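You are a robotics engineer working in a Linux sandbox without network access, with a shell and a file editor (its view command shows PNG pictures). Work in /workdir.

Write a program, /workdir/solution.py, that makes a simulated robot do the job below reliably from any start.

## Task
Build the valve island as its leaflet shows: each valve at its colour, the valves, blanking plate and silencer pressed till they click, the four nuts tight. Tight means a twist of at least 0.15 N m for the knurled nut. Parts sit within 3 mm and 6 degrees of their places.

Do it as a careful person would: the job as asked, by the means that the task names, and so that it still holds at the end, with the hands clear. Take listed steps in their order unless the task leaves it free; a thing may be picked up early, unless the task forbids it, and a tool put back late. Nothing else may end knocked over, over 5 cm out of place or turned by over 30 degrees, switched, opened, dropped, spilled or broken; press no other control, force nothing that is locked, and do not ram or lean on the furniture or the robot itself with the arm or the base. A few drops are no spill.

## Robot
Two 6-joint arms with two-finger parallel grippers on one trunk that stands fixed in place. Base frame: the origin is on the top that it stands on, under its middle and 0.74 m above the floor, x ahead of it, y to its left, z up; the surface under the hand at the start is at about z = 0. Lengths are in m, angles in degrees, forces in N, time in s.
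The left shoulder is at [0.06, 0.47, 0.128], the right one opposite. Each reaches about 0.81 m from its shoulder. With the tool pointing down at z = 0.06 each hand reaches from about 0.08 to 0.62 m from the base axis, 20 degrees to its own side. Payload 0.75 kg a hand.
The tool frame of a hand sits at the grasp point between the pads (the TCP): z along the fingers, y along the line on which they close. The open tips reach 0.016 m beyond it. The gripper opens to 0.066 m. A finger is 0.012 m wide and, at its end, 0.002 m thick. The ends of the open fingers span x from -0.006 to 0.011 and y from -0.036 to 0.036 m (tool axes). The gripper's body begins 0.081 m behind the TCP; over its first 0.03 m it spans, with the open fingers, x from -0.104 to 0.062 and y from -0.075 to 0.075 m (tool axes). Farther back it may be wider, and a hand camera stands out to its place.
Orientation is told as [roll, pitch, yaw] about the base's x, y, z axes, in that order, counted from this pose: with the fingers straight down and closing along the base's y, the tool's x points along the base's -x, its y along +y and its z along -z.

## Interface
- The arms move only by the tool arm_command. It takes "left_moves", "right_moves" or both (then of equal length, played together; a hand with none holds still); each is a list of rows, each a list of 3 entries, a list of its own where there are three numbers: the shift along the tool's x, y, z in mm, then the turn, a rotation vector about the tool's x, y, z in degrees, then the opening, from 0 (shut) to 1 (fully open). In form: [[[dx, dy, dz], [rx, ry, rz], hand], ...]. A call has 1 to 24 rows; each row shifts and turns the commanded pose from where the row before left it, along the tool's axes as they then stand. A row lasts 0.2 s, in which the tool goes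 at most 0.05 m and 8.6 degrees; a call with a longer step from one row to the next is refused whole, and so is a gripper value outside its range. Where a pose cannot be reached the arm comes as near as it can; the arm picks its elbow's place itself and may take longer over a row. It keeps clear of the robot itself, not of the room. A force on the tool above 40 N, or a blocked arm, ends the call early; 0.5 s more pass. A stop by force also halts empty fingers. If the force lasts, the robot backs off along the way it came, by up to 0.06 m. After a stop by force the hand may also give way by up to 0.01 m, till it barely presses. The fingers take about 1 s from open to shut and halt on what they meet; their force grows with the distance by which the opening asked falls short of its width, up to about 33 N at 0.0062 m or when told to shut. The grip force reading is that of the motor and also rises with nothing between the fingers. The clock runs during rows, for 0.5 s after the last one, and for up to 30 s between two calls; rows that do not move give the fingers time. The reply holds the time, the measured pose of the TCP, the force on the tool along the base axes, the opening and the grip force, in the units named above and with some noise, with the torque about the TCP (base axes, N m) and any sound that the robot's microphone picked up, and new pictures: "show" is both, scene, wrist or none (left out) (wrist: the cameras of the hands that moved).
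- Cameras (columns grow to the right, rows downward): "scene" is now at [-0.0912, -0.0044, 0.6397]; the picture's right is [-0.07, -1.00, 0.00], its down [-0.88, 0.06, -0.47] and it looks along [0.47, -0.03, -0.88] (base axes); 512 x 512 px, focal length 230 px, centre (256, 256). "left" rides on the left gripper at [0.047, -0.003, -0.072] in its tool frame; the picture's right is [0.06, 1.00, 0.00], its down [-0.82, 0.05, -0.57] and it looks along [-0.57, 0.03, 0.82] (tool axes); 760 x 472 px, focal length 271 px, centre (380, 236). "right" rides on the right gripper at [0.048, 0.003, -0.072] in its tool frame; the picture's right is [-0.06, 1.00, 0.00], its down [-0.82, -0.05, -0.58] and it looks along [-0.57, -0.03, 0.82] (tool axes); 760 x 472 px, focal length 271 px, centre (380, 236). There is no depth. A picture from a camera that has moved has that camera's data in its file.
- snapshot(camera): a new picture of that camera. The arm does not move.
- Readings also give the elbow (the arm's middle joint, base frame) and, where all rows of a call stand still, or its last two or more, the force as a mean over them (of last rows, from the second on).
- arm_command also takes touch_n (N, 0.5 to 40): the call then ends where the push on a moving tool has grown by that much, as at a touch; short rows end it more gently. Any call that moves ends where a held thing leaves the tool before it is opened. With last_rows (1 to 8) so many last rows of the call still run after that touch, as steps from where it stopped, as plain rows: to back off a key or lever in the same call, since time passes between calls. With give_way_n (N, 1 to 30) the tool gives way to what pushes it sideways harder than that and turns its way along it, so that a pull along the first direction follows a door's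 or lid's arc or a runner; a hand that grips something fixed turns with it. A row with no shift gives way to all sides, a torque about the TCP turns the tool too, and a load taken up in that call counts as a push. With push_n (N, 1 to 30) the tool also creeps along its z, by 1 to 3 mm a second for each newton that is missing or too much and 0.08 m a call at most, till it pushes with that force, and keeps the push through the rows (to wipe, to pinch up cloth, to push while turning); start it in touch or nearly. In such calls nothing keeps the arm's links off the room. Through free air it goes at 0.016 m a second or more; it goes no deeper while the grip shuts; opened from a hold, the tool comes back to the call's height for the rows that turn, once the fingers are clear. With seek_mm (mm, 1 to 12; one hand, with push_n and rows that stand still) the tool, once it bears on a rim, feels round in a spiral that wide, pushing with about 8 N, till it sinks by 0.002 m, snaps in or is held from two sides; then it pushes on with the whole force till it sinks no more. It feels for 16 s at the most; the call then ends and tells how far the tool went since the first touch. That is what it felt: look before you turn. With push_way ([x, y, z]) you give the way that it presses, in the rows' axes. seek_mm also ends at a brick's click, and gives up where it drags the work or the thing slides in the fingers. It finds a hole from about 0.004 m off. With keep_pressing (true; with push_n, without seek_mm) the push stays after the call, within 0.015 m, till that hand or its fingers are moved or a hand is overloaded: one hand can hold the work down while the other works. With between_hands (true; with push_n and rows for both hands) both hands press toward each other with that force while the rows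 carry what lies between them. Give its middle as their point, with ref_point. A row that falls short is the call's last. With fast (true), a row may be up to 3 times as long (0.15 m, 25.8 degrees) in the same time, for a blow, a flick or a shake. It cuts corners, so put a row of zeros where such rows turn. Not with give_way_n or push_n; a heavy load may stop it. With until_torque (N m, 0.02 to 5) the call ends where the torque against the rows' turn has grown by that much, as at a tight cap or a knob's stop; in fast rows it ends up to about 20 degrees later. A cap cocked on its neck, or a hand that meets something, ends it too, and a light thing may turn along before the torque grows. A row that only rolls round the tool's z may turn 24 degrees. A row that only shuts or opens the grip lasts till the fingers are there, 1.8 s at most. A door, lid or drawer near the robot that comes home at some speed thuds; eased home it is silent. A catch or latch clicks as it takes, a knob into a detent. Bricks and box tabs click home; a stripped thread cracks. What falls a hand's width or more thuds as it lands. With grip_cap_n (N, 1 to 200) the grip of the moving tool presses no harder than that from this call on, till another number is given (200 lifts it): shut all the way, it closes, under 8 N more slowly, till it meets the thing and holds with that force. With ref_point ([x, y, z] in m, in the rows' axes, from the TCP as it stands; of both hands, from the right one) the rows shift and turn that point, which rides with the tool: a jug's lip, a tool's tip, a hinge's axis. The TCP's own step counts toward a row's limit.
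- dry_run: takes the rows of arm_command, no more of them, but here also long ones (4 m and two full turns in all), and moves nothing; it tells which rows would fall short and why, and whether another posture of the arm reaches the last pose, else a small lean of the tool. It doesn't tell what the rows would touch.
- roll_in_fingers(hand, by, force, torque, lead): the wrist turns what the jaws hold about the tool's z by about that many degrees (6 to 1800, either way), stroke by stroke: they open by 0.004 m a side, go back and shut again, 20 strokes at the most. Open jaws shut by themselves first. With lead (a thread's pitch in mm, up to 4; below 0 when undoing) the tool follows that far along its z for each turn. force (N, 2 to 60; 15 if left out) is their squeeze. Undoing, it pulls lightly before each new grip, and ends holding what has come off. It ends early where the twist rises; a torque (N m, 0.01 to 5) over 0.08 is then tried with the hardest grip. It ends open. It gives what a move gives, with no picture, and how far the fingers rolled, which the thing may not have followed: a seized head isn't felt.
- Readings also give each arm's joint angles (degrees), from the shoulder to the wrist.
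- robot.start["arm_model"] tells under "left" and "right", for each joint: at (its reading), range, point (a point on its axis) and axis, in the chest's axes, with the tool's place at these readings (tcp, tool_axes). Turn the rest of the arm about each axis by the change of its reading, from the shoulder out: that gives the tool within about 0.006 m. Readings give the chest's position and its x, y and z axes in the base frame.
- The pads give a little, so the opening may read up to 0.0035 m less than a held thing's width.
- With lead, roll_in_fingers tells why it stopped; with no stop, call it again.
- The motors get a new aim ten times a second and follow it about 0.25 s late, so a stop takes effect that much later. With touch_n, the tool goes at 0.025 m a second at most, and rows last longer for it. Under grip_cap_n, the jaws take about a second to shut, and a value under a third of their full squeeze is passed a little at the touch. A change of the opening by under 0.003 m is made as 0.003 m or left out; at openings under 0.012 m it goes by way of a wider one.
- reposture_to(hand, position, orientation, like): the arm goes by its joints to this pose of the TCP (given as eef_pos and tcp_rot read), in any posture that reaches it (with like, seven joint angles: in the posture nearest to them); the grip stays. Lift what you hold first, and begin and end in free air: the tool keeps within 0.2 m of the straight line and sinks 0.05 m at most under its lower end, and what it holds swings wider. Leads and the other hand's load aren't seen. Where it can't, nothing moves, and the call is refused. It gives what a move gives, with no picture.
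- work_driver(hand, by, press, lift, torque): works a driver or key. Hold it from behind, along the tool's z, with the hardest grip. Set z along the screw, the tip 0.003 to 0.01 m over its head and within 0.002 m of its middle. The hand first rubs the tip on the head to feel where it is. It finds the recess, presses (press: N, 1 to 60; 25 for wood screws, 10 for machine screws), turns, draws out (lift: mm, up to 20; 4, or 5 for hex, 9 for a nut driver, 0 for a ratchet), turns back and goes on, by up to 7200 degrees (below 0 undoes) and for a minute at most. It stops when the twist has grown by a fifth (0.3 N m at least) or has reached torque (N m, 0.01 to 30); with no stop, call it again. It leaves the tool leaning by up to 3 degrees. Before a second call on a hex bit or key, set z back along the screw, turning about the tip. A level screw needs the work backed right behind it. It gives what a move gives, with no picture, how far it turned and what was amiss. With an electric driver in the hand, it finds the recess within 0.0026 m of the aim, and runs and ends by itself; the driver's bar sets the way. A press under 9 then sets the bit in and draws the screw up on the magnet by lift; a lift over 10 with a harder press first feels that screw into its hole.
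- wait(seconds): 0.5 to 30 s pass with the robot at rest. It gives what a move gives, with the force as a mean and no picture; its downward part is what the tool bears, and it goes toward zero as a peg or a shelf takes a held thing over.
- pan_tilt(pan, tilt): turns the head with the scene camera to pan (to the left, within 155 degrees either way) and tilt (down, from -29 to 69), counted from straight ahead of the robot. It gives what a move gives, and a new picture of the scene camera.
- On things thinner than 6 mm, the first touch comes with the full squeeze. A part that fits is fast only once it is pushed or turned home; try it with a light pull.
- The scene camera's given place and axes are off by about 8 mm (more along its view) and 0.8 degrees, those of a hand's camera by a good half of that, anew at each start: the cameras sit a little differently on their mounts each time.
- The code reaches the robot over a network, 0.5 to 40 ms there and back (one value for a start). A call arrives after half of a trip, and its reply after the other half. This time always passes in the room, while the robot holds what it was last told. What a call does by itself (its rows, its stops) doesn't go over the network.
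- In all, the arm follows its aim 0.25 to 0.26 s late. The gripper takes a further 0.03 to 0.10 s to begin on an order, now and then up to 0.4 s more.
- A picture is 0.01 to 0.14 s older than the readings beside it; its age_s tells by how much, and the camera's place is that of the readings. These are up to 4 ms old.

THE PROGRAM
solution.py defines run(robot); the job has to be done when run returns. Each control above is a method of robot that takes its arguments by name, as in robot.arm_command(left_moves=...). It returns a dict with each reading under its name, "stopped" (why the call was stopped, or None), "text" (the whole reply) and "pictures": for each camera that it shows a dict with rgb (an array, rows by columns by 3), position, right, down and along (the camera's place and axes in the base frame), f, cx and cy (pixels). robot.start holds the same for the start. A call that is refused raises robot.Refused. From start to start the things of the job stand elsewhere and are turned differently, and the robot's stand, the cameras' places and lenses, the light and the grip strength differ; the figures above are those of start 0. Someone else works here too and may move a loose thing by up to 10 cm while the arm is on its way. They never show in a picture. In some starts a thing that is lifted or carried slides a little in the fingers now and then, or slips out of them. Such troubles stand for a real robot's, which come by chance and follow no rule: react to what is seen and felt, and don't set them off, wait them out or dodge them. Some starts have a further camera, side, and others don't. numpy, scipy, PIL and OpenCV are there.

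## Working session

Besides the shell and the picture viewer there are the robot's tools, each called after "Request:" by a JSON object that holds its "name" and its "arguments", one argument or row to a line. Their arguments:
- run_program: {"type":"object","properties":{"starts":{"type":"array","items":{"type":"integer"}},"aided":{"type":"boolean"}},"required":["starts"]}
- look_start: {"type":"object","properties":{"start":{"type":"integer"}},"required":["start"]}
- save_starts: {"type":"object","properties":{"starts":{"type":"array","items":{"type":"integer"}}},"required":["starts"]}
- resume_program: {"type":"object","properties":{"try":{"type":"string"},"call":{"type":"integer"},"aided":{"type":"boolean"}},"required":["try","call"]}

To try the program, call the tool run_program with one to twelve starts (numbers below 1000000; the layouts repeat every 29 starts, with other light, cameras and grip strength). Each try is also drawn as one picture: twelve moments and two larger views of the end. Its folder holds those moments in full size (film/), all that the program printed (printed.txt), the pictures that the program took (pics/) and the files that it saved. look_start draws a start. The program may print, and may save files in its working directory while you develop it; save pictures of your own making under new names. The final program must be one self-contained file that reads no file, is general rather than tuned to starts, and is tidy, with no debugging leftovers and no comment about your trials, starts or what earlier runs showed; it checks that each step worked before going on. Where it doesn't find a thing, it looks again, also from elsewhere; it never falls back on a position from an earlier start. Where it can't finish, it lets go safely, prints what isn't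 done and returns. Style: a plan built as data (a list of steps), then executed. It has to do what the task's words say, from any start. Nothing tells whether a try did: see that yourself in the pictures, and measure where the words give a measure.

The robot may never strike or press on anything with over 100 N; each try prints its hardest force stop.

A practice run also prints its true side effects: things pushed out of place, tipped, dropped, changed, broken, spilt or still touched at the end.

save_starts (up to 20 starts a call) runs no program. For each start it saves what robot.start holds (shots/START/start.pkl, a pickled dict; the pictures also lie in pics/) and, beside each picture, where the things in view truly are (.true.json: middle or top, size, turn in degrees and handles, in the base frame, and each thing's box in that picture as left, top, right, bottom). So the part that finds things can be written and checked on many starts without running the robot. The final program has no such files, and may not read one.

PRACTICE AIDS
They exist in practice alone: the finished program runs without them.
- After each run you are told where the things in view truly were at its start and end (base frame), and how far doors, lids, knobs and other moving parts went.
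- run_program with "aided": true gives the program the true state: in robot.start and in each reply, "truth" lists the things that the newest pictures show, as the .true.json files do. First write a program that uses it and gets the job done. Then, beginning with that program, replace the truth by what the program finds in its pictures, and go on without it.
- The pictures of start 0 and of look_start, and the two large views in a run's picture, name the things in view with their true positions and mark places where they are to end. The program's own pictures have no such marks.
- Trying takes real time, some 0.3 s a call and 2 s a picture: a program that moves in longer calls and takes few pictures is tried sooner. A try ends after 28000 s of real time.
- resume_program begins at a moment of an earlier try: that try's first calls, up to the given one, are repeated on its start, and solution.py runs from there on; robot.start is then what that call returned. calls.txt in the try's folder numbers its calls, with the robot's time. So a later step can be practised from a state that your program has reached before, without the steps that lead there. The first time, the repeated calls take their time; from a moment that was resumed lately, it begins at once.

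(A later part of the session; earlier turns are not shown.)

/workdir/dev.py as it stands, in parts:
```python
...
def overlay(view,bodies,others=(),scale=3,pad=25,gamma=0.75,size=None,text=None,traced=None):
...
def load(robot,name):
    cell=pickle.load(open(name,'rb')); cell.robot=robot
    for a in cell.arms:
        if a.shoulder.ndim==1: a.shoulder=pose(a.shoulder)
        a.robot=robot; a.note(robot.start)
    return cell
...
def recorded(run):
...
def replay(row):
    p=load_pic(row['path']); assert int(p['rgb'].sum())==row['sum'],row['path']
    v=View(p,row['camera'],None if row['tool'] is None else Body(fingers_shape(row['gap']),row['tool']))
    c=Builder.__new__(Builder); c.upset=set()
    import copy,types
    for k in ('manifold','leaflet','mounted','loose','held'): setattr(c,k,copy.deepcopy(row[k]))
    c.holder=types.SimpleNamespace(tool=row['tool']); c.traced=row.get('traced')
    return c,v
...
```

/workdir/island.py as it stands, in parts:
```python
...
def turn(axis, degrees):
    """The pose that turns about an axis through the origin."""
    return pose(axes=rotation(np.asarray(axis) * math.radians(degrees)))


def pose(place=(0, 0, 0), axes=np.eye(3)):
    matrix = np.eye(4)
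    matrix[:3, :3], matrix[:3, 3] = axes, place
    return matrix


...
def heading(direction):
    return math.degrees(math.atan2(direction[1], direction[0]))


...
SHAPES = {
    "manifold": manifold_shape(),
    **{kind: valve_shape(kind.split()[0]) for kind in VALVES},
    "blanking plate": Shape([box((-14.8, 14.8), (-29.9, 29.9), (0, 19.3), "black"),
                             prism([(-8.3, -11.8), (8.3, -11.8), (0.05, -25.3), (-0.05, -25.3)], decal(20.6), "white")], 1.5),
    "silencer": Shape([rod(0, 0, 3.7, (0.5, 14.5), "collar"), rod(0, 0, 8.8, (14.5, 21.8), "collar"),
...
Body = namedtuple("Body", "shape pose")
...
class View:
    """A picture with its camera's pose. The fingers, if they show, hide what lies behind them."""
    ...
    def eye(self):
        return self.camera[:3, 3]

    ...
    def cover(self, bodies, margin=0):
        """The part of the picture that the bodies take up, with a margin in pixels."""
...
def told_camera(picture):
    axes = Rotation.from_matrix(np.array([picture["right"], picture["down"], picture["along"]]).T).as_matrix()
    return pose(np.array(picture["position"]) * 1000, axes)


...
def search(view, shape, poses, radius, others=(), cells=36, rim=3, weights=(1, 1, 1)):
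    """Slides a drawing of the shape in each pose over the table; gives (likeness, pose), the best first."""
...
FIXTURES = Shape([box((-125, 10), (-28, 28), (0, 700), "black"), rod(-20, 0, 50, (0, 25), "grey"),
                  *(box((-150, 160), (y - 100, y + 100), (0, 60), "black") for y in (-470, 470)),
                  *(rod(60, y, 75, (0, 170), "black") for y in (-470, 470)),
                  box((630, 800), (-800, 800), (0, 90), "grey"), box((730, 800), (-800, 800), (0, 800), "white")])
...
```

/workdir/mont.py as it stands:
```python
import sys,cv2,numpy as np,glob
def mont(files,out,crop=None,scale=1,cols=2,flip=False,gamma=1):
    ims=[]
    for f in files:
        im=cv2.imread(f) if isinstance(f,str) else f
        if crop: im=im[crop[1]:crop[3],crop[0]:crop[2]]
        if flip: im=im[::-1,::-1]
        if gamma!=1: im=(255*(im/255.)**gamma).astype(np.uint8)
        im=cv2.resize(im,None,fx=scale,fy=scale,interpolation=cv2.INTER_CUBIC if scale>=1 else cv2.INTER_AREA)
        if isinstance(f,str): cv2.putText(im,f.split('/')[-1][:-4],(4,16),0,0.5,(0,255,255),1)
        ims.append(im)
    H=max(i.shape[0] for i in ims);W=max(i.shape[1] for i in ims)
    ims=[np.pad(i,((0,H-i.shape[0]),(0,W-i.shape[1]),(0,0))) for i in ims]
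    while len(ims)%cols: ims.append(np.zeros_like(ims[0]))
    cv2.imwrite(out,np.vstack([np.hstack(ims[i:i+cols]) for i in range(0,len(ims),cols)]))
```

```bash
cd /workdir && cat src/h_work.py src/j_run.py src/z_log.py
```

```text
# ---------------------------------------------------------------- the work

class Fitter(Cell):
    """Fetches the parts, turning them over and passing them on by way of the table where need be."""

    def seats(self, step):
        return equivalents(step.kind, self.manifold @ pose(step.seat))

    def next_move(self, step):
        """The part to take for a step, and the way to move it: to its seat, or else to a better place for that."""
        kind, moves = step.kind, []
        ends = ways_to_hold(self.arms, kind, self.seats(step), self.bodies(), step.depth + 12, step.lean)
        ends = {key: way for key, way in ends.items() if grips(kind)[key[1]].steady}
        if not ends:
            raise Trouble("no hand can reach the seat")
        starts = {thing: ways_to_hold(self.arms, kind, equivalents(kind, thing.pose), self.bodies(but=thing))
                  for thing in self.loose if thing.kind == kind}
        starts = {thing: ways for thing, ways in starts.items() if ways}
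        for thing, ways in starts.items():
            moves += [(thing, Way(cost + ends[key][0], key[0], grips(kind)[key[1]], where, None))
                      for key, (cost, where) in ways.items() if key in ends]
        toward, (usual, odd) = apply(self.manifold, step.seat), UPS[kind]
        upright = [pose([250, 0, 0]) @ turn(Z, yaw) @ resting(kind, usual[0]) for yaw in range(0, 360, 20)]
        turners = {} if moves else ways_to_hold(self.arms, kind, upright, [], lean=PUTTING_LEAN)
        for ups, takers in ((usual[:1], ends), (usual, turners), (usual + odd, turners), (usual + odd, {})):
            for thing, ways in starts.items() if not moves else ():
                way = stopover(kind, ways, takers, ups, toward, self.bodies(but=thing))
                moves += [(thing, way)] if way else []
        if not moves:
            raise Trouble(f"no {kind} is in sight and in reach")
        return min(moves, key=lambda move: move[1].cost)

    def fetch(self, step):
        """Gets a part into a hand that can put it on its seat; gives that arm."""
        for _ in range(16):
            if all(thing.kind != step.kind for thing in self.loose):
                self.look_for(step.kind)
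            thing, way = self.next_move(step)
            if not thing.quality:
                self.inspect(thing.middle, [way.arm])
                continue
            self.last_place = thing.middle
            log("move", thing.kind, thing.middle.round(), way.arm.side, round(way.cost, 1), way.grip.width,
                "lean", round(angle(-(way.start @ way.grip.pose)[:3, 2], Z)), None if way.stop is None else way.stop[:3, 3].round())
            thing = self.approach(thing, way)
            if thing:
                self.take(thing, way)
                if way.stop is None:
                    return way.arm
                self.put_down(way.arm, way.stop)
        raise Trouble("the part doesn't get any nearer")

    def look_for(self, kind):
        """Seeks a missing part with the head's camera, then with the hands' cameras all over the mat."""
        self.survey(self.overview())
        places = [np.array([x, y, 0.0]) for x in range(80, 560, 150) for y in range(-525, 526, 150)]
        places = [p for p in places if clearance(np.array([[*p[:2], 10, 0]]), self.surroundings()) > 0]
        for place in sorted(places, key=lambda place: norm(place - self.last_place)):
            if any(thing.kind == kind for thing in self.loose):
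                return
            self.inspect(place, [min(self.arms, key=lambda arm: norm(place - arm.shoulder[:3, 3]))])

    def hover(self, arm, tool, backs):
        """Goes to a pose behind this one of the tool, as far back as the arm can."""
        for back, rise in backs:
            joints = arm.reach(pose(Z * rise) @ tool @ pose(-Z * back))
            if joints is not None and clearance(arm_balls(arm, joints, arm.opening), self.bodies()) > 4:
                return self.go(arm, joints)
        raise Trouble("there is no room to come near")

    def approach(self, thing, way):
        """Looks at the part from close by; gives it as now seen, or None if the way no longer suits it."""
        way.arm.opening = FULL_GAP
        self.hover(way.arm, way.start @ way.grip.pose, [(65, 0), (45, 25), (45, 0), (20, 25), (0, 25)])
        self.notice(way.arm.view(), thing.middle)
        for seen in self.loose:
            if seen.kind == thing.kind and seen.quality and norm(seen.middle - thing.middle) < 20:
                seen.pose = nearest_equivalent(seen.kind, seen.pose, way.start)
                tool = seen.pose @ way.grip.pose
                if norm(as_six(inverse(way.start) @ seen.pose)[3:]) < 0.4 and np.isfinite(strain(way.arm, tool, 20, TAKING_LEAN + 5)) \
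                        and best_opening(way.arm, tool, way.grip.width, self.bodies(but=seen)):
                    return seen
        return None

    def take(self, thing, way):
        arm, grip = way.arm, way.grip
        arm.opening = best_opening(arm, thing.pose @ grip.pose, grip.width, self.bodies(but=thing))
        arm.glide(thing.pose @ grip.pose @ pose(-Z * 22))
        before = thing.pose
        self.sharpen(arm.view(), thing, 4)
        log("   near", round(thing.quality, 2), six(before, thing.pose))
        if thing.quality < 0.4:
            thing.quality = 0
            raise Trouble(f"the {thing.kind} is no longer where it was")
        thing.pose = nearest_equivalent(thing.kind, thing.pose, before)
        tool = thing.pose @ grip.pose
        arm.glide(pose(Z * 4) @ tool)
        arm.alight(tool, 0.9)
        arm.grip(0)
        self.loose.remove(thing)
        self.holder, self.held = arm, Thing(thing.kind, inverse(arm.tool) @ thing.pose)
        self.grip, self.width = grip, grip.width
        self.check_grip()
        self.learn_held(arm.view())
        arm.rise(25)
        self.check_grip()

    def check_grip(self):
        if not -4 < self.holder.gap - self.width < 3:
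            raise Trouble(f"the fingers don't hold the {self.held.kind} as they should")

    def learn_held(self, view):
        """Measures how the part lies in the fingers while it still rests on the table."""
        tool, held = self.holder.tool, self.held
        shape, where = held.body.shape, tool @ held.pose
        edges, shifts = visible_edges(view, Body(shape, where), []), lattice(5, 0.7, X, Y)
        where = sweep(view, where, edges, pose(apply(tool, PAD)), shifts, Z, [0] if held.kind == "nut" else range(-8, 9, 2))
        seen = fit(view, Body(shape, where), [1.5, 1.5, 0.7, 0.7, 0.7, 2], (5, 3, 2), self.bodies())
        log("   gripped", round(seen.quality, 2), seen.count, six(tool @ held.pose, seen.pose))
        if seen.quality < 0.35:
            raise Trouble(f"the {held.kind} can't be made out in the fingers")
        held.pose, self.traced = inverse(tool) @ seen.pose, trace(view, Body(shape, seen.pose))

    def look_at_held(self, view):
        """Follows the part if it has slid in the fingers."""
        tool, held = self.holder.tool, self.held
        shape, where = held.body.shape, tool @ held.pose
        seen = fit(view, Body(shape, where), [1, 0.3, 1, 0.5, 1.5, 0.5], (3, 2), axes=tool[:3, :3], traced=self.traced)
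        if seen.quality < 0.8:
            where = sweep(view, where, self.traced, tool @ pose(PAD), lattice(10, 1, X, Z), Y, range(-24, 25, 3))
            slid = fit(view, Body(shape, where), [1.5, 0.5, 1.5, 0.7, 3, 0.7], (4, 3, 2), axes=tool[:3, :3], traced=self.traced)
            log("   slid?", round(seen.quality, 2), round(slid.quality, 2), six(tool @ held.pose, slid.pose))
            if slid.quality > seen.quality + 0.1:
                seen = slid
        log("   held", round(seen.quality, 2), seen.count, six(tool @ held.pose, seen.pose))
        if seen.quality < 0.45:
            raise Trouble(f"the {held.kind} can't be made out in the fingers")
        held.pose = inverse(tool) @ seen.pose

    def carry(self, where):
        """Takes the held part through free air to a pose."""
        self.go(self.holder, self.holder.joints_for(where @ inverse(self.held.pose)), 15)
        self.check_grip()

    def put_down(self, arm, where):
        self.carry(pose(Z * 20) @ where)
        self.look_at_held(arm.view())
        tool = where @ inverse(self.held.pose)
        arm.glide(pose(Z * 6) @ tool)
        arm.lower(11)
        thing = Thing(self.held.kind, pose((arm.tool - tool)[:3, 3] * [1, 1, 0]) @ where, 0.5)
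        self.let_go()
        self.loose.append(thing)

    def set_aside(self):
        """Stands the held part on a free place on the table, by feel."""
        arm, held, bodies = self.holder, self.held, self.bodies()

        def lowest():
            return apply(arm.tool @ held.pose, held.body.shape.corners)[:, 2].min()

        if lowest() > 8:
            if clearance(arm_balls(arm, arm.joints, arm.gap, held.body), bodies) < 8:
                arm.rise(45)
            starts = {(arm, self.grip.number): (0, arm.tool @ held.pose)}
            way = (stopover(held.kind, starts, {}, UPS[held.kind][0], arm.tool[:3, 3], bodies)
                   or stopover(held.kind, starts, {}, UPS[held.kind][1], arm.tool[:3, 3], bodies))
            if way:
                self.go(arm, arm.joints_for(pose(Z * 20) @ way.stop @ self.grip.pose), 15)
        arm.lower(lowest() + 15)
        self.let_go()

    def free_hands(self):
        """Puts down what is held, and lifts the hands away from things."""
        for arm in self.arms:
            arm.relax()
        if self.held:
            self.holder.grip(0)
            if self.holder.gap > 3:
                self.set_aside()
        self.held = None
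        for arm in self.arms:
            arm.grip(arm.gap + 8)
            if clearance(arm_balls(arm, arm.joints, arm.gap), self.bodies()) < 20:
                arm.rise(50)
            arm.grip(FULL_GAP)

    def let_go(self):
        """Opens the fingers as far as there is room, and draws them back."""
        arm, self.held = self.holder, None
        arm.grip(best_opening(arm, arm.tool, self.width, self.bodies()) or self.width + 6)
        for back, rise in ((60, 0), (45, 15), (25, 25), (0, 25)):
            tool = pose(Z * rise) @ arm.tool @ pose(-Z * back)
            if arm.reach(tool) is not None:
                return arm.glide(tool)
        return arm.rise(25)


# ---------------------------------------------------------------- the plan

# seat: the part's place on the manifold; depth: how far above it the part begins to engage; rest: how far above it
# the part stops without force; lean: how far the hand may lean there; presses: the forces to try before letting go;
# finish: what makes the part fast; after: the step that it stands on.
Step = namedtuple("Step", "name kind seat depth rest lean presses finish after")
COLOURS = ("red", "green", "yellow", "blue")
PLAN = [
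    *(Step(f"{c} valve", f"{c} valve", (STATIONS[c], -0.5, TOP), PIN_HEIGHT, 2, 31, (20, 30), Builder.click_home, None)
      for c in COLOURS),
    Step("silencer", "silencer", (*PORT[:2], PORT[2] - 14.5), 14, 4, 61, (20,), Builder.click_home, None),
    Step("blanking plate", "blanking plate", (STATIONS["black"], 0, TOP), PIN_HEIGHT, 2, 31, (20, 30), Builder.click_home, None),
    *(Step(f"{c} coil", "coil", (STATIONS[c], STEM_Y, TOP + BODY_TOP), STEM_TOP - BODY_TOP, 0, 31, (), Builder.check_in_place,
           f"{c} valve") for c in COLOURS),
    *(Step(f"{c} nut", "nut", (STATIONS[c], STEM_Y, TOP + BODY_TOP + COIL_HEIGHT), 12, 7.5, 16, (), Builder.screw_tight,
           f"{c} coil") for c in COLOURS),
]

TRIES = 6


def attempt(builder, name, action, restore, kind=None):
    """Repeats the action, restoring order before each new try, till it works; tells whether it did."""
    for count in range(TRIES):
        try:
            if count:
                restore()
            action()
            return True
        except (Trouble, builder.robot.Refused) as trouble:
            builder.upset.add(kind)
            print(f"{name}: {trouble}")
            log("TROUBLE", name, trouble)
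            hook(builder, "trouble")
    return False


def run(robot):
    builder = Builder(robot)
    hook(builder, "begin")
    if attempt(builder, "getting ready", builder.prepare, builder.free_hands):
        hook(builder, "ready")
        work(builder)


def work(builder):
    for step in PLAN:
        if step not in builder.done and step.after in [None, *(done.name for done in builder.done)]:
            log("STEP", step.name)
            if attempt(builder, step.name, lambda: builder.mount(step), builder.recover, step.kind):
                builder.done.append(step)
            else:
                attempt(builder, "clearing the hands", builder.recover, builder.free_hands)
            hook(builder, step.name)
    attempt(builder, "clearing the hands", builder.overview, builder.free_hands)
    for step in PLAN:
        if step not in builder.done:
            print("Not done:", step.name)


def log(*values):
    with open("out.txt", "a") as file:
        print(*values, file=file)


def six(a, b):
    s = as_six(inverse(a) @ b)
    return np.r_[s[:3], np.degrees(s[3:])].round(2)


def say(tag, r, arm=None):
    skip = ('left_', 'right_', 'chest', 'head', 'truth', 'pictures', 'left joints allow', 'right joints allow', 'stops so far')
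    keep = [l for l in r['text'].split('\n') if l.strip() and not l.startswith(skip)]
    log(tag, ' | '.join(keep)[:600], '' if arm is None else (arm.tool[:3, 3].round(1).tolist(), r[arm.side + '_ft_force'], round(arm.gap, 1)))


def hear(r, arm):
    if 'heard' in r['text'] or r.get('stopped'):
        say('   !', r, arm)


def hook(builder, name):
    pass
```

```bash
cd /workdir && cat src/i_mount.py dev.py t61.py
```

```text
# ---------------------------------------------------------------- mounting

# Where the fingertips press on a part that has not clicked yet, and how far apart they are for that.
PRESS_POINTS = {**{kind: ((0, 8, 31.5), 16) for kind in VALVES},
                "blanking plate": ((0, 0, 19.5), 14), "silencer": ((0, 0, 53.5), 0)}
PITCH, FREE_TURNS = 1.25, 5.5  # of the stems' thread, and how far a nut is sure to run on it before it bears
TIGHT, SNUG = 0.35, 0.22  # the twist in N m to which a nut is done up, and the one that will do if the fingers slip
NUT_GRIP, NUT_OPENING = 20.0, 33.0  # the tool's height over the foot of a nut that it turns, and the gap between grips


def next_shift(misses):
    """Where beside its seat, as that is seen, a part is likeliest to go on after it did not at these places."""
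    shifts = lattice(3.6, 0.4, X, Y)
    return shifts[np.argmin((norm(shifts) / 1.8) ** 2 + sum(3 * np.exp(-(norm(shifts - miss) / 1.1) ** 2) for miss in misses))]


class Builder(Fitter):
    """Puts the parts on the manifold and makes them fast."""

    def __init__(self, robot):
        super().__init__(robot)
        self.done, self.turns = [], {}

    def mount(self, step):
        if step not in self.mounted:
            self.put_on(step)
        step.finish(self, step)

    def look_at_island(self, view):
        """The island's pose as a hand's picture shows it."""
        shape = self.island.shape
        carried = [Body(self.held.body.shape, self.holder.tool @ self.held.pose)] if self.held else []

        def fitted(where):
            edges = visible_edges(view, Body(shape, where), carried)
            where = sweep(view, where, edges, pose(where[:3, 3]), lattice(7, 0.7, X, Y), Z, (-1, -0.5, 0, 0.5, 1))
            return fit(view, Body(shape, where), [1, 1, 0.5, 0.1, 0.1, 0.5], (3, 2, 2), carried)

        seen = fitted(self.manifold)
        if seen.quality < 0.4:
            poses = [self.manifold @ turn(Z, yaw) for yaw in range(-8, 9, 2)]
            seen = fitted(search(view, shape, poses, 20, carried, cells=80)[0][1])
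            log("   widely")
        log("   island", round(seen.quality, 2), seen.count, six(self.manifold, seen.pose))
        if seen.quality < 0.4:
            raise Trouble("the manifold is no longer where it was")
        if apart(seen.pose, self.manifold, [(-150, 0, TOP), (150, 0, TOP)]) > 2.2:
            self.manifold = level(seen.pose)
        return seen.pose

    def look_at_seat(self, step, like):
        """Measures the held part and its seat in one picture; gives the seat's pose."""
        self.check_grip()
        view = self.holder.view()
        self.look_at_held(view)
        seat = nearest_equivalent(step.kind, self.look_at_island(view) @ pose(step.seat), like)
        log("   rel", six(seat, self.holder.tool @ self.held.pose))
        return seat

    def offset(self, seat):
        """Where the held part is, counted from its seat."""
        return (inverse(seat) @ self.holder.tool @ self.held.pose)[:3, 3]

    def put_on(self, step):
        """Fetches the part and lets it down onto its seat; a part that clicks gets a first press there."""
        arm = self.fetch(step)
        seats = self.seats(step)
        tools = np.array(seats) @ inverse(self.held.pose)
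        cramped = [room_for(arm, tool, self.width + 8, self.bodies()) < 1.5 for tool in tools]
        seat = seats[np.argmin(strain(arm, tools, step.depth + 12) + 50 * np.array(cramped))]
        self.carry(pose(Z * (step.depth + 20)) @ seat)
        seat = self.look_at_seat(step, seat)
        arm.glide(seat @ pose(Z * (step.depth + 7)) @ inverse(self.held.pose))
        self.feel_for_seat(step, self.look_at_seat(step, seat))
        self.mounted.append(step)
        self.held, self.turns[step] = None, 0.0
        for force in step.presses:
            if not arm.clicks:
                arm.press(force)
        self.let_go()

    def feel_for_seat(self, step, seat):
        """Lets the part down, here and there beside the last try, till it goes as deep as it does without force."""
        def is_on():
            return arm.clicks or self.offset(seat)[2] < step.rest + 2.2

        arm, misses = self.holder, []
        for each in self.arms:
            each.clicks = 0
        for _ in range(12):
            arm.alight(seat @ pose(next_shift(misses) + Z * (step.depth + 4)) @ inverse(self.held.pose))
            log("   entry", six(seat, arm.tool @ self.held.pose))
            arm.lower(step.depth - step.rest + 9)
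            log("   down", step.kind, six(seat, arm.tool @ self.held.pose))
            if not is_on():
                seat = self.look_at_seat(step, seat)
            if is_on():
                self.check_grip()
                if not arm.clicks and self.offset(seat)[2] < step.rest - 3.5:
                    raise Trouble(f"the {step.kind} goes down too far")
                return
            misses.append(self.offset(seat) * [1, 1, 0])
            arm.rise(step.depth + 6 - self.offset(seat)[2])
        raise Trouble(f"the {step.kind} doesn't go onto its seat")

    def check_in_place(self, step):
        """Makes sure by a picture that the part is on its seat."""
        point = apply(self.manifold, step.seat)
        arm = self.holder if norm(self.holder.tool[:3, 3] - point) < 150 else self.look_from_above(point, self.arms)
        view = arm.view()
        seat = self.look_at_island(view) @ pose(step.seat)
        share = presence(view, Body(SHAPES[step.kind], seat), [self.island_without(step)])
        log("   present", round(share, 2))
        if share < 0.5:
            self.mounted.remove(step)
            raise Trouble(f"the {step.kind} is not on its seat")

    def come_over(self, point, choices, opening):
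        """Takes the fingertips down to a point of the island, with one of these arms and yaws, leaning if need be."""
        tips, bodies, ways = apply(self.manifold, point), self.bodies(), []
        for (arm, yaw), lean in itertools.product(choices, (0, 10, 20, 30)):
            axes = tool_axes(yaw, lean, heading(tips - arm.shoulder[:3, 3]))
            tool = pose(tips - axes @ TIPS, axes)
            if np.isfinite(strain(arm, tool)) and room_for(arm, tool, opening, bodies) > 1:
                ways.append((float(strain(arm, tool)), arm, tool))
        if not ways:
            raise Trouble("no hand can get at the part")
        _, self.holder, tool = min(ways, key=lambda way: way[0])
        self.holder.grip(opening)
        self.hover(self.holder, tool, [(0, 45), (0, 25)])
        tool = inverse(self.manifold) @ tool
        island = self.look_at_island(self.holder.view())
        self.holder.glide(pose(Z * 8) @ island @ tool)
        self.holder.alight(island @ tool, 0.9)
        return island

    def click_home(self, step):
        """Presses on the part with the fingertips, harder and harder, unless it has clicked already."""
        if any(arm.clicks for arm in self.arms):
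            return
        point, opening = PRESS_POINTS[step.kind]
        yaws = [heading(self.manifold[:3, 1]) + flip for flip in (0, 180)]
        self.come_over(np.add(step.seat, point) + Z * (step.rest + 4), list(itertools.product(self.arms, yaws)), opening)
        arm = self.holder
        arm.lower(12)
        for force in (25, 33, 41, 48, 55):
            if not arm.clicks:
                arm.press(force)
        arm.rise(45)
        if not arm.clicks:
            self.check_in_place(step)
            raise Trouble(f"the {step.kind} doesn't click")

    def wrist_room(self, arm, place):
        """The longest run of angles of the last joint through which the upright hand can turn at this place."""
        joints, bodies = backward(arm.shoulder, pose(place, FINGERS_DOWN)), self.surroundings()

        def clear(degrees):
            turned = np.r_[joints[:5], math.radians(degrees)]
            return slack(turned) > 0 and clearance(arm_balls(arm, turned, NUT_OPENING), bodies) > 15

        runs = [list(run) for free, run in itertools.groupby(range(-155, 156, 5), clear) if free]
        return [(degrees, math.degrees(joints[5]) - degrees) for degrees in max(runs, key=len, default=[])]

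    def screw_tight(self, step):
        """Runs the nut down stroke by stroke, centring the hand on it for each, till it is tight."""
        height = max(step.rest - PITCH * self.turns[step], 0)
        place = apply(self.manifold, step.seat) + Z * (step.rest + NUT_GRIP)
        rooms = {arm: self.wrist_room(arm, place) for arm in self.arms}
        choices = [(arm, yaw) for arm, room in rooms.items() if len(room) > max(14, *(0.6 * len(r) for r in rooms.values()))
                   for _, yaw in room[2:-2:3]]
        island = self.come_over(np.add(step.seat, Z * (height + NUT_GRIP - TIPS[2])), choices, NUT_OPENING)
        arm, seat, tight = self.holder, island @ pose(step.seat), False
        (least, _), *_, (most, _) = rooms[arm]
        nut, self.width = seat @ pose(Z * height), SHAPES["nut"].size[0]
        arm.glide(pose(nut[:3, 3] + Z * NUT_GRIP, tool_axes(heading(-arm.tool[:3, 0]))))
        for _ in range(12 * 310 // (most - least) + 3):
            if not tight:
                arm.roll(least - arm.wrist)
            nut = self.look_at_nut(step, nut)
            height = (nut - seat)[2, 3]
            if tight and height < 2.5:
                return self.let_go()
            arm.alight(pose(nut[:3, 3] + Z * NUT_GRIP, tool_axes(heading(-arm.tool[:3, 0]))), 0.5)
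            arm.grip(0)
            tight = self.stroke(step, most, (height - 3) / PITCH)
            arm.relax()
            arm.grip(NUT_OPENING)
        raise Trouble("the nut turns without getting tight")

    def look_at_nut(self, step, where):
        """The pose of a nut on its stem, near this one."""
        view, others = self.holder.view(), [self.island_without(step)]
        edges = visible_edges(view, Body(SHAPES["nut"], where), others)
        shifts = [shift + Z * rise for shift in lattice(3, 0.75, X, Y) for rise in np.arange(-3, 3.1, 0.75)]
        rough = sweep(view, where, edges, where, shifts, Z, [0])
        seen = fit(view, Body(SHAPES["nut"], rough), [1, 1, 1.5, 0.1, 0.1, 0.1], (4, 3, 2), others)
        log("   nut", round(seen.quality, 2), seen.count, six(where, seen.pose)[:3], (inverse(self.holder.tool) @ seen.pose)[:3, 3])
        if seen.quality < 0.45:
            self.holder.rise(45)
            self.check_in_place(step)
            raise Trouble("the nut can't be made out on its stem")
        return seen.pose

    def stroke(self, step, most, free_turns):
        """Turns the nut, briskly while it is sure to run free and else in small steps; tells whether it got tight."""
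        arm, gap, twists = self.holder, self.holder.gap, [0.0]
        brisk = min(most - arm.wrist, 360 * max(free_turns, FREE_TURNS - self.turns[step]))
        while most - arm.wrist > 10 and arm.gap > max(gap - 1.3, self.width - 4):
            before = arm.wrist
            if brisk > 15:
                arm.roll(brisk, until_torque=0.12)
                brisk = 0
            else:
                arm.roll(14 if twists[-1] < 0.13 else 6, pause=3)
                twists.append(arm.twist)
            self.turns[step] += (arm.wrist - before) / 360
            log("   stroke", round(self.turns[step], 2), round(arm.twist, 2), arm.tool[:3, 3].round(1), round(arm.gap, 1))
            if twists[-1] > TIGHT or sum(twist > SNUG for twist in twists) > 3:
                return True
        return False

    def prepare(self):
        """Finds the manifold, measures the arms on it and takes stock of the table."""
        view = self.overview()
        self.find_manifold(view)
        self.find_leaflet(view)
        self.measure_arms()
        view = self.overview()
        self.correct_head(view)
        self.find_leaflet(view)
        self.survey(view)

    def recover(self):
        """Frees the hands after a trouble and takes stock of the table anew."""
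        self.free_hands()
        view = self.overview()
        before = self.manifold
        self.find_manifold(view)
        if apart(before, self.manifold, self.island.shape.corners) < 7:
            self.manifold = before
        self.survey(view)
import os; os.environ['OMP_NUM_THREADS']='1'; os.environ['OPENBLAS_NUM_THREADS']='1'
import pickle,json,glob,sys,time
import island as I
from island import *
from mont import mont
np.set_printoptions(linewidth=200,suppress=True,precision=2)
def overlay(view,bodies,others=(),scale=3,pad=25,gamma=0.75,size=None,text=None,traced=None):
    pts=np.vstack([apply(b.pose,(traced or visible_edges(view,b,[o for o in list(bodies)+list(others) if o is not b])).points) for b in bodies])
    px=view.pixels(pts); H,W=view.rgb.shape[:2]
    allp=px if len(px) else view.pixels(apply(bodies[0].pose,bodies[0].shape.middle))[None]
    lo=np.clip(allp.min(0)-pad,0,[W-20,H-20]).astype(int); hi=np.clip(allp.max(0)+pad,lo+20,[W,H]).astype(int)
    im=(255*(view.rgb[lo[1]:hi[1],lo[0]:hi[0],::-1]/255.)**gamma).astype(np.uint8)
    if size: scale=min(size[0]/im.shape[1],size[1]/im.shape[0])
    im=cv2.resize(im,None,fx=scale,fy=scale,interpolation=cv2.INTER_CUBIC)
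    for p in px: cv2.circle(im,tuple(np.round(((p-lo+0.5)*scale-0.5)*4).astype(int)),5,(255,0,255),-1,cv2.LINE_AA,2)
    if text: cv2.putText(im,text,(2,12),0,0.45,(0,255,255),1)
    return im
def read_tool(o,h): return pose(np.array(o[h+'_eef_pos'])*1000,Rotation.from_euler('xyz',o[h+'_tcp_rot'],degrees=True).as_matrix()@FINGERS_DOWN)
def read_q(o,h): return np.radians(np.delete(o[h+'_joint angles'],2))*JOINT_SIGNS[h]
def truth_of(o): return o.get('truth') or []
class _Any(tuple):
    def __new__(cls,*a): return tuple.__new__(cls,a)
    name=property(lambda s:s[0])
class _U(pickle.Unpickler):
    def find_class(self,m,n):
        if n in('Grip','Step'): return _Any
        if n.startswith('Builder.'): return None
        return super().find_class(m,n)
def uload(f): return _U(open(f,'rb') if isinstance(f,str) else f).load()
def dump(cell,name='state.pkl'):
    r=cell.robot; cell.robot=None
    for a in cell.arms: a.robot=None
    pickle.dump(cell,open(name,'wb')); cell.robot=r
    for a in cell.arms: a.robot=r
def load(robot,name):
    cell=pickle.load(open(name,'rb')); cell.robot=robot
    for a in cell.arms:
        if a.shoulder.ndim==1: a.shoulder=pose(a.shoulder)
        a.robot=robot; a.note(robot.start)
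    return cell
def load_pic(path):
    j=json.load(open(path[:-4]+'.json')); j['rgb']=cv2.imread(path)[...,::-1].copy(); return j
def offline(state):
    c=uload(state); c.mounted=[STEP[s.name] for s in c.mounted]
    for a in c.arms:
        if a.shoulder.ndim==1: a.shoulder=pose(a.shoulder)
    return c
def view_of(c,path,gap=66):
    p=load_pic(path); side=path[:-4].split('_')[-1]
    if side=='scene': return View(p,c.head_error@told_camera(p))
    arm=[a for a in c.arms if a.side==side][0]
    read=backward(SHOULDER[side],told_camera(p)@inverse(arm.told_mount))
    tool=forward(arm.shoulder,read+arm.offsets)
    return View(p,tool@arm.mount,Body(fingers_shape(gap),tool))
def render(view,bodies,step=2):
    H,W=view.rgb.shape[:2]; px=np.stack(np.meshgrid(np.arange(0,W,step),np.arange(0,H,step)),-1).astype(float)
    return draw(bodies,view.eye,view.rays(px.reshape(-1,2)))[2].reshape(px.shape[0],px.shape[1],3)[...,::-1].astype(np.uint8)
def tile(ims,cols=3,size=(400,400)):
    out=[]
    for im in ims:
        s=min(size[0]/im.shape[1],size[1]/im.shape[0]); im=cv2.resize(im,None,fx=s,fy=s,interpolation=cv2.INTER_AREA if s<1 else cv2.INTER_CUBIC)[:size[1],:size[0]]
        out.append(cv2.copyMakeBorder(im,0,size[1]-im.shape[0],0,size[0]-im.shape[1],0))
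    while len(out)%cols: out.append(np.zeros_like(out[0]))
    return np.vstack([np.hstack(out[i:i+cols]) for i in range(0,len(out),cols)])
def tru(r,c,name,high=False):
    for t in truth_of(r):
        if name in t['name'] and (not high or t['centre'][2]>.04): log('   truth',t['name'],{k:v for k,v in t.items() if k in('centre','yaw','tilt','foot_top_z')})
def jac(arm,q=None):
    tool,pts,ax=chain(arm.shoulder,arm.joints if q is None else q)
    return np.vstack([np.cross(ax,tool[:3,3]-pts).T/1000,ax.T])
def torque(arm,r):
    return jac(arm).T@np.r_[r[arm.side+'_ft_force'],r[arm.side+'_moment']]

VIEWS=[]
def record(c):
    import copy
    old=Arm.view; ov=Cell.overview
    def state(): return dict(manifold=c.manifold,leaflet=c.leaflet,mounted=list(c.mounted),loose=[copy.copy(t) for t in c.loose],held=copy.copy(c.held),traced=getattr(c,'traced',None))
    def keep(v,side,gap):
        arm=[a for a in c.arms if a.side==side]
        with open('views.pkl','ab') as f: pickle.dump(dict(read=arm and arm[0].read,side=side,camera=v.camera,f=v.f,gap=gap,tool=v.hiding[0].pose if v.hiding else None,sum=int(v.rgb.sum()),**state()),f)
        VIEWS.append(1); log('#view',len(VIEWS)-1,side); return v
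    Arm.view=lambda self: keep(old(self),self.side,self.gap)
    Cell.overview=lambda self: keep(ov(self),'scene',0)
def recorded(run):
    rows=[]
    with open(run+'/views.pkl','rb') as f:
        while True:
            try: rows.append(uload(f)); rows[-1]['mounted']=[STEP[s.name] for s in rows[-1]['mounted']]
            except EOFError: break
    files=sorted(glob.glob(run+'/pics/*.png'),key=lambda p:int(os.path.basename(p).split('_')[0]))[-len(rows):]
    for r,p in zip(rows,files): r['path']=p
    return rows
def replay(row):
    p=load_pic(row['path']); assert int(p['rgb'].sum())==row['sum'],row['path']
    v=View(p,row['camera'],None if row['tool'] is None else Body(fingers_shape(row['gap']),row['tool']))
    c=Builder.__new__(Builder); c.upset=set()
    import copy,types
    for k in ('manifold','leaflet','mounted','loose','held'): setattr(c,k,copy.deepcopy(row[k]))
    c.holder=types.SimpleNamespace(tool=row['tool']); c.traced=row.get('traced')
    return c,v
STEP={s.name:s for s in PLAN}
def fitter(robot,path):
    c=uload(path); c.__class__=Builder; c.upset=getattr(c,'upset',set()); c.troubles=0; c.turns={STEP[k.name]:v for k,v in getattr(c,'turns',{}).items()}; c.done=[STEP[s.name] for s in getattr(c,'done',c.mounted)]; c.looks=getattr(c,'looks',[]); c.last_place=getattr(c,'last_place',c.manifold[:3,3]); c.mounted=[STEP[s.name] for s in c.mounted]; c.robot=robot
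    for a in c.arms:
        if a.shoulder.ndim==1: a.shoulder=pose(a.shoulder)
        a.clicks=0; a.trim=np.zeros(6); a.failures=getattr(a,'failures',[]); a.robot=robot; a.note(robot.start)
    record(c); return c
def mark(c,name):
    dump(c,name+'.pkl'); log('MARK',name,c.robot.wait(seconds=.5)['time_s'])

LIMIT=[5]
def hook(c,name):
    if name=='begin': record(c)
    elif name=='trouble':
        c.troubles=getattr(c,'troubles',0)+1
        if c.troubles>=LIMIT[0]: raise SystemExit('too many troubles')
    else: mark(c,name.replace(' ','_'))
I.hook=hook
from dev import *
shape=SHAPES['manifold']; FIX=[Body(FIXTURES,np.eye(4))]
def cands(v):
    poses = [pose([270, -40, 0]) @ turn(Z, yaw) for yaw in range(0, 360, 10)]; masked=list(FIX); out=[]
    for _ in range(3):
        l0,rough=search(v, shape, poses, 280, masked, cells=40)[0]
        fine=[rough @ turn(Z, yaw + flip) for yaw in (-5, 0, 5) for flip in (0, 180)]
        l1,where=search(v, shape, fine, 25, cells=100)[0]
        seen=fit(v, Body(shape, where), [8, 8, 0.1, 0.1, 0.1, 3], (3, 2, 2))
        out.append((l0,l1,seen.quality,seen.pose)); masked.append(Body(shape,rough))
    return out
def truth(s):
    T=[t for f in glob.glob(f'shots/{s%29}/pics/*.true.json') for t in json.load(open(f))['things']]
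    m=[t for t in T if t['name']=='valve manifold'][0]; return pose(np.r_[m['centre'][:2],0]*1000)@turn(Z,m['yaw'])@pose([5.4,3.75,0])
views=[(int(r.split('start')[1]),replay(recorded(r)[0])[1]) for r in sorted(glob.glob('runs/044*'))+sorted(glob.glob('runs/039*'))]
for s in range(29):
    p=pickle.load(open(f'shots/{s}/start.pkl','rb'))['pictures']['scene']; views.append((s,View(p,told_camera(p))))
for s,v in views:
    t=truth(s); print(s,' | '.join('%.2f %.2f %.2f %s'%(a,b,q,'OK' if apart(w,t,shape.corners)<45 else 'flip' if norm((w-t)[:3,3])<45 else '--') for a,b,q,w in cands(v)),flush=True)
```

```bash
cd /workdir && cat > t62.py <<'E'
from dev import *
shape=SHAPES['manifold']; FIX=[Body(FIXTURES,np.eye(4))]
def truth(s):
    T=[t for f in glob.glob(f'shots/{s%29}/pics/*.true.json') for t in json.load(open(f))['things']]
    m=[t for t in T if t['name']=='valve manifold'][0]; return pose(np.r_[m['centre'][:2],0]*1000)@turn(Z,m['yaw'])@pose([5.4,3.75,0])
v=replay(recorded('runs/044_start21')[0])[1]
t=truth(21); print(t[:3,3],heading(t[:3,0]), v.camera)
im=overlay(v,[Body(shape,t)],pad=300,scale=2)
cv2.imwrite('v/a.png',im)
for rad in (20,60,150,280):
    print(rad,[(round(l,2),w[:2,3].round(),round(heading(w[:3,0]))) for l,w in search(v,shape,[t@turn(Z,y) for y in (-5,0,5)],rad,FIX,cells=40)])
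E
python t62.py
```

```text
[389.16 -59.07   0.  ] -73.0 [[ -0.08  -0.8    0.6  -80.1 ]
 [ -1.     0.07  -0.05  -6.6 ]
 [ -0.    -0.6   -0.8  651.4 ]
 [  0.     0.     0.     1.  ]]
20 [(0.34, array([389., -76.]), -68), (0.34, array([398., -67.]), -73), (0.33, array([406., -67.]), -78)]
60 [(0.34, array([389., -76.]), -68), (0.34, array([398., -67.]), -73), (0.33, array([406., -67.]), -78)]
150 [(0.64, array([ 523., -176.]), -78), (0.61, array([ 523., -185.]), -73), (0.59, array([ 515., -185.]), -68)]
280 [(0.63, array([ 523., -176.]), -78), (0.61, array([ 523., -185.]), -73), (0.59, array([ 515., -185.]), -68)]
```

View /workdir/v/a.png

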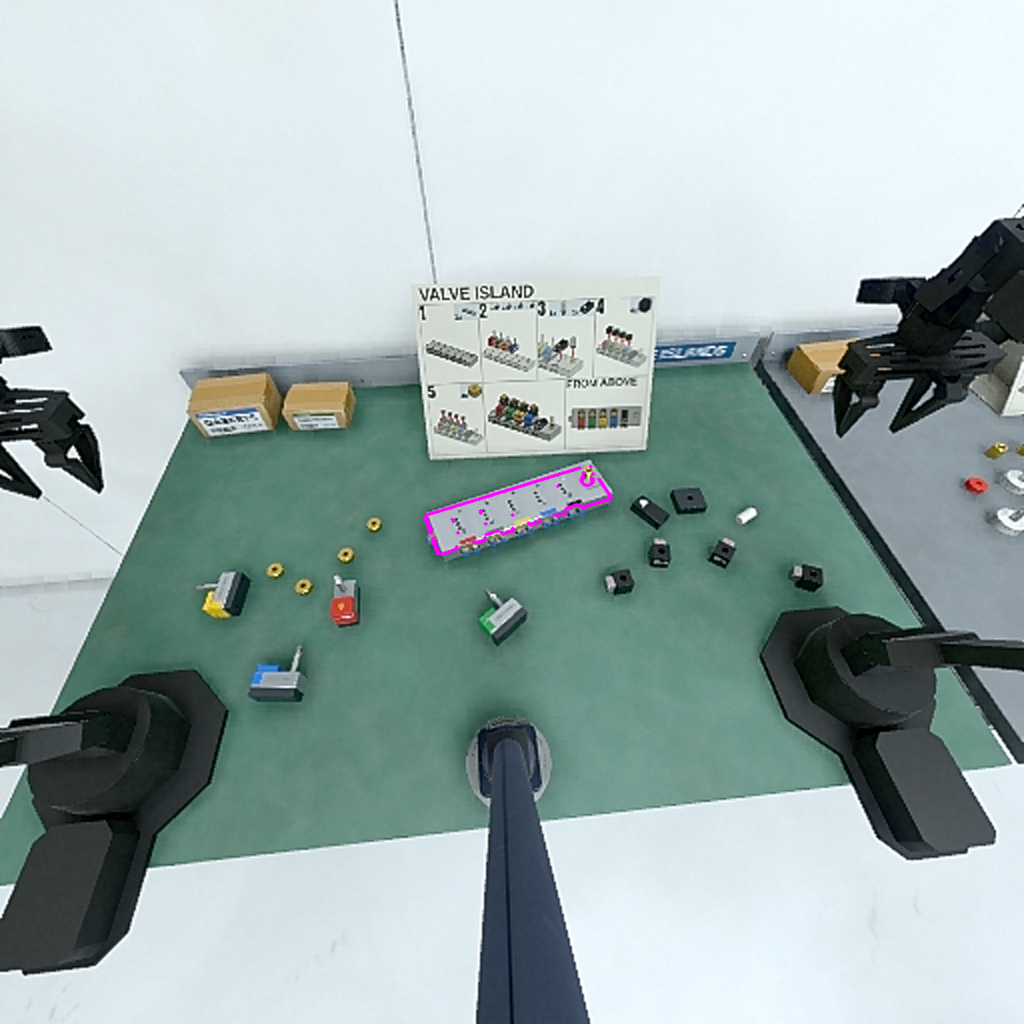

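```bash
cd /workdir && cat > t63.py <<'E'
from dev import *
FIX=[Body(FIXTURES,np.eye(4))]
for s in sorted(int(d) for d in os.listdir('shots')):
    p=pickle.load(open(f'shots/{s}/start.pkl','rb'))['pictures']['scene']; v=View(p,told_camera(p))
    print(s,v.eye.round(),v.camera[:3,2],round(v.f),v.cover(FIX)[256,256],end=' | ')
E
python t63.py
```

```text
0 [-91.  -4. 640.] [ 0.47 -0.03 -0.88] 230 0 | 1 [-95.  -7. 636.] [ 0.42 -0.04 -0.91] 248 0 | 2 [-83.  -5. 648.] [ 0.56 -0.04 -0.83] 205 1 | 3 [-92.  -3. 639.] [ 0.46 -0.02 -0.89] 235 0 | 4 [-94.  -3. 637.] [ 0.43 -0.02 -0.9 ] 224 0 | 5 [-97.  -2. 635.] [ 0.4  -0.01 -0.92] 217 0 | 6 [-90.  11. 641.] [ 0.48  0.07 -0.88] 246 0 | 7 [-95.  -2. 636.] [ 0.42 -0.01 -0.91] 195 0 | 8 [-96. -14. 637.] [ 0.42 -0.09 -0.9 ] 257 0 | 9 [-92. -11. 639.] [ 0.45 -0.07 -0.89] 202 0 | 10 [-85.   5. 646.] [ 0.54  0.04 -0.84] 191 0 | 11 [-91.   0. 640.] [ 0.47  0.   -0.89] 209 0 | 12 [-89.  -0. 641.] [ 0.49 -0.   -0.87] 239 0 | 13 [-88. -13. 644.] [ 0.51 -0.09 -0.86] 217 0 | 14 [-82. -11. 650.] [ 0.58 -0.08 -0.81] 249 1 | 15 [-92.  10. 639.] [ 0.45  0.07 -0.89] 217 0 | 16 [-86.  -5. 644.] [ 0.52 -0.03 -0.85] 258 0 | 17 [-91.  19. 643.] [ 0.48  0.13 -0.87] 199 0 | 18 [-96.  11. 636.] [ 0.41  0.07 -0.91] 209 0 | 19 [-97.  -7. 635.] [ 0.4  -0.04 -0.92] 235 0 | 20 [-96.  14. 637.] [ 0.42  0.09 -0.9 ] 204 0 | 21 [-80.  -7. 651.] [ 0.6  -0.05 -0.8 ] 229 1 | 22 [-101.    7.  632.] [ 0.36  0.04 -0.93] 208 0 | 23 [-95.  -1. 636.] [ 0.42 -0.01 -0.91] 231 0 | 24 [-86.  10. 645.] [ 0.52  0.07 -0.85] 219 0 | 25 [-94.  -4. 637.] [ 0.43 -0.02 -0.9 ] 216 0 | 26 [-89.  -7. 642.] [ 0.49 -0.05 -0.87] 237 0 | 27 [-87. -14. 645.] [ 0.52 -0.1  -0.85] 206 1 | 28 [-90.  -7. 641.] [ 0.48 -0.05 -0.87] 200 0 | 
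```

```bash
cd /workdir && cat t57.py; echo ------; cat t58.py; echo ------; cat t59.py; echo -----; cat plan.py
```

```text
from dev import *
def rough(view,where):
    top=where@pose(Z*(14 if (view.eye-where[:3,3])@where[:3,2]>0 else 0))
    radii=np.arange(5.7,9.5,0.4)
    pts=np.array([[(r*math.cos(a),r*math.sin(a),0) for r in radii] for a in np.radians(range(0,360,15))])
    b=view.colours(view.pixels(apply(top,pts)),0.5).sum(2)+30
    b=np.log(b); t=(radii-radii.mean()); res=b-b.mean(1,keepdims=True)-np.outer(b@t/(t@t),t)
    return np.percentile(res.std(1),60), np.percentile((b-b.mean(1,keepdims=True)).std(1),60)
for run in ('039_start1','039_start4','039_start6','044_start8'):
    rows=recorded('runs/'+run); out=[]
    for i,r in enumerate(rows[:-1]):
        if r['side']=='scene': continue
        nuts=[t for t in rows[i+1]['loose'] if t.kind=='nut' and t.quality]
        if not nuts: continue
        c,v=replay(r)
        for t in nuts:
            d=norm(t.middle-v.eye)
            if d<270 and angle(v.eye-t.middle,Z)<50 and abs(t.pose[2,2])>.9 and visibility(v,t.body,[])>.9:
                t=Thing('nut',t.pose); c.loose=[]; c.sharpen(v,t,4)
                if t.quality>.5: out.append('%d:(%d,%d)d%d a%d q%.2f %.3f %.3f'%(i,*t.middle[:2],d,angle(v.eye-t.middle,Z),t.quality,*rough(v,t.pose)))
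    print(run); print(' | '.join(out[:45]))
------
from dev import *
import re
for run in ('044_start3','044_start8'):
    rows=recorded('runs/'+run); L=open('runs/'+run+'/out.txt').read().split('\n'); turns=0
    for l in L:
        if l.startswith('STEP'): name=l[5:]; turns=0; print(); print(name,end=': ') if 'nut' in name else 0
        if l.startswith('#view'): i=int(l.split()[1])
        if l.startswith('   stroke'): turns=float(l.split()[1])
        if l.startswith('   nut'):
            c,v=replay(rows[i]); step=STEP[name]; h=max(7.5-1.25*turns,0); seat=c.manifold@pose(step.seat)
            where=seat@pose(Z*h); oth=[c.island_without(step)]; S=SHAPES['nut']
            e=visible_edges(v,Body(S,where),oth,faint=True); e=e._replace(change=0*e.change); w=sweep(v,where,e,where,lattice(4,.5,X,Y),Z,[0])
            a=fit(v,Body(S,w),[1.5,1.5,.05,.1,.1,.1],(3,2),oth,traced=e); b=fit(v,Body(S,a.pose),[4,4,6,.1,.1,.1],(4,3,2),oth,traced=e)
            print('%.1f q%.2f %s %s|'%(h,a.quality,(a.pose-where)[:2,3].round(1),round((b.pose-where)[2,3],1)),end=' ')
print(len(e.points))
------
from dev import *
from scipy.optimize import differential_evolution
D=pickle.load(open('runs/040_start7/dry.pkl','rb'))
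D=[d for d in D if 'at its end' not in d[3] and 'REFUSED' not in d[3]]
y=np.array(['body' in d[3] for d in D]); sh=SHOULDER['right']
T=np.array([d[1] for d in D]); hb=hand_balls(66); hb=hb[(hb[:,3]>0)|(np.arange(len(hb))%4==0)]
P=np.array([apply(t,hb[:,:3]) for t in T])-sh[:3,3]*[1,1,0]; R=hb[:,3]
im=np.full((700,700,3),255,np.uint8)
for t,b in sorted(zip(T,y),key=lambda x:x[1]):
    f=lambda p:(int(350-(p[1]+470)*1.2),int(420-(p[0]-60)*1.2))
    cv2.line(im,f(t[:3,3]),f(apply(t,[0,0,-30])),(0,0,255) if b else (190,190,190),1); cv2.circle(im,f(t[:3,3]),2+int(t[2,3]<50)*2,(0,0,255) if b else (150,150,150),-1)
cv2.circle(im,f([60,-470]),90,0,1); cv2.imwrite('v/b.png',im)
def dist(v):
    lo=np.array([-200,v[0],-50]); hi=np.array([v[1],v[2],v[3]])
    d1=norm(np.maximum(np.maximum(lo-P,P-hi),0))-R
    d2=norm(np.stack([np.maximum(norm(P[...,:2])-v[4],0),np.maximum(P[...,2]-v[5],0)],-1))-R
    return np.minimum(d1,d2).min(1)-v[6]
def loss(v):
    d=dist(v); return np.logaddexp(0,np.where(y,d,-d)/4).sum()
r=differential_evolution(loss,[(-160,-30),(30,180),(30,160),(10,160),(30,130),(60,260),(0,50)],maxiter=40,popsize=8,seed=0,tol=1e-3)
d=dist(r.x); print(r.x,r.fun,((d<0)!=y).sum(),np.sort(d[y])[-12:],np.sort(d[~y])[:12])
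-----
from dev import *
from mkset import truths
import types,copy
def layout(start,rng):
    T=[t for f in glob.glob(f'shots/{start%29}/pics/*.true.json') for t in json.load(open(f))['things']]
    m=[t for t in T if t['name']=='valve manifold'][0]; l=[t for t in T if 'leaflet' in t['name']]
    c=offline('runs/039_start6/ready.pkl'); c.__class__=Builder
    for a in c.arms: a.failures=[]; a.offsets=np.zeros(6); a.shoulder=SHOULDER[a.side]
    c.manifold=pose(np.r_[m['centre'][:2],0]*1000)@turn(Z,m['yaw'])@pose([5.4,3.75,0])
    if l: c.leaflet=pose(np.r_[l[0]['centre'][:2],0]*1000)@turn(Z,l[0]['yaw'])@pose([0,-68,0])
    c.loose=[]
    for k,p,yaw,tilt in truths(start):
        up=UPS[k][0][0]
        if k in VALVES and tilt>45: up=[X,-X][rng.integers(2)]; yaw=rng.uniform(0,360)
        if k=='silencer' and tilt<45: w=pose(p*[1,1,0]+[0,0,3.5])
        else: w=pose(p*[1,1,0])@turn(Z,yaw)@resting(k,up)
        c.loose.append(Thing(k,w,1))
    return c
def simulate(c):
    out=[]
    for step in PLAN:
        s=[]
        for i in range(6):
            try: thing,way=c.next_move(step)
            except Trouble as t: s.append('!!'+str(t)); break
            lean=lambda w: round(angle(-(w@way.grip.pose)[:3,2],Z))
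            s.append(f"{way.arm.side[0]}{way.grip.width}/{lean(way.start)}"+(f">{lean(way.stop)}" if way.stop is not None else f"({way.cost:.0f})"))
            if way.stop is None: c.loose.remove(thing); break
            thing.pose=way.stop
        else: s.append('!!loop')
        c.mounted.append(step); out.append(step.name.split()[-1][0]+':'+','.join(s))
    return out
if __name__=='__main__':
    for s in range(int(sys.argv[1]),29,2):
        t=time.time(); c=layout(s,np.random.default_rng(s)); n=len(c.loose)
        print(s,n,c.manifold[:2,3].round(),' '.join(simulate(c)),round(time.time()-t),flush=True)
```

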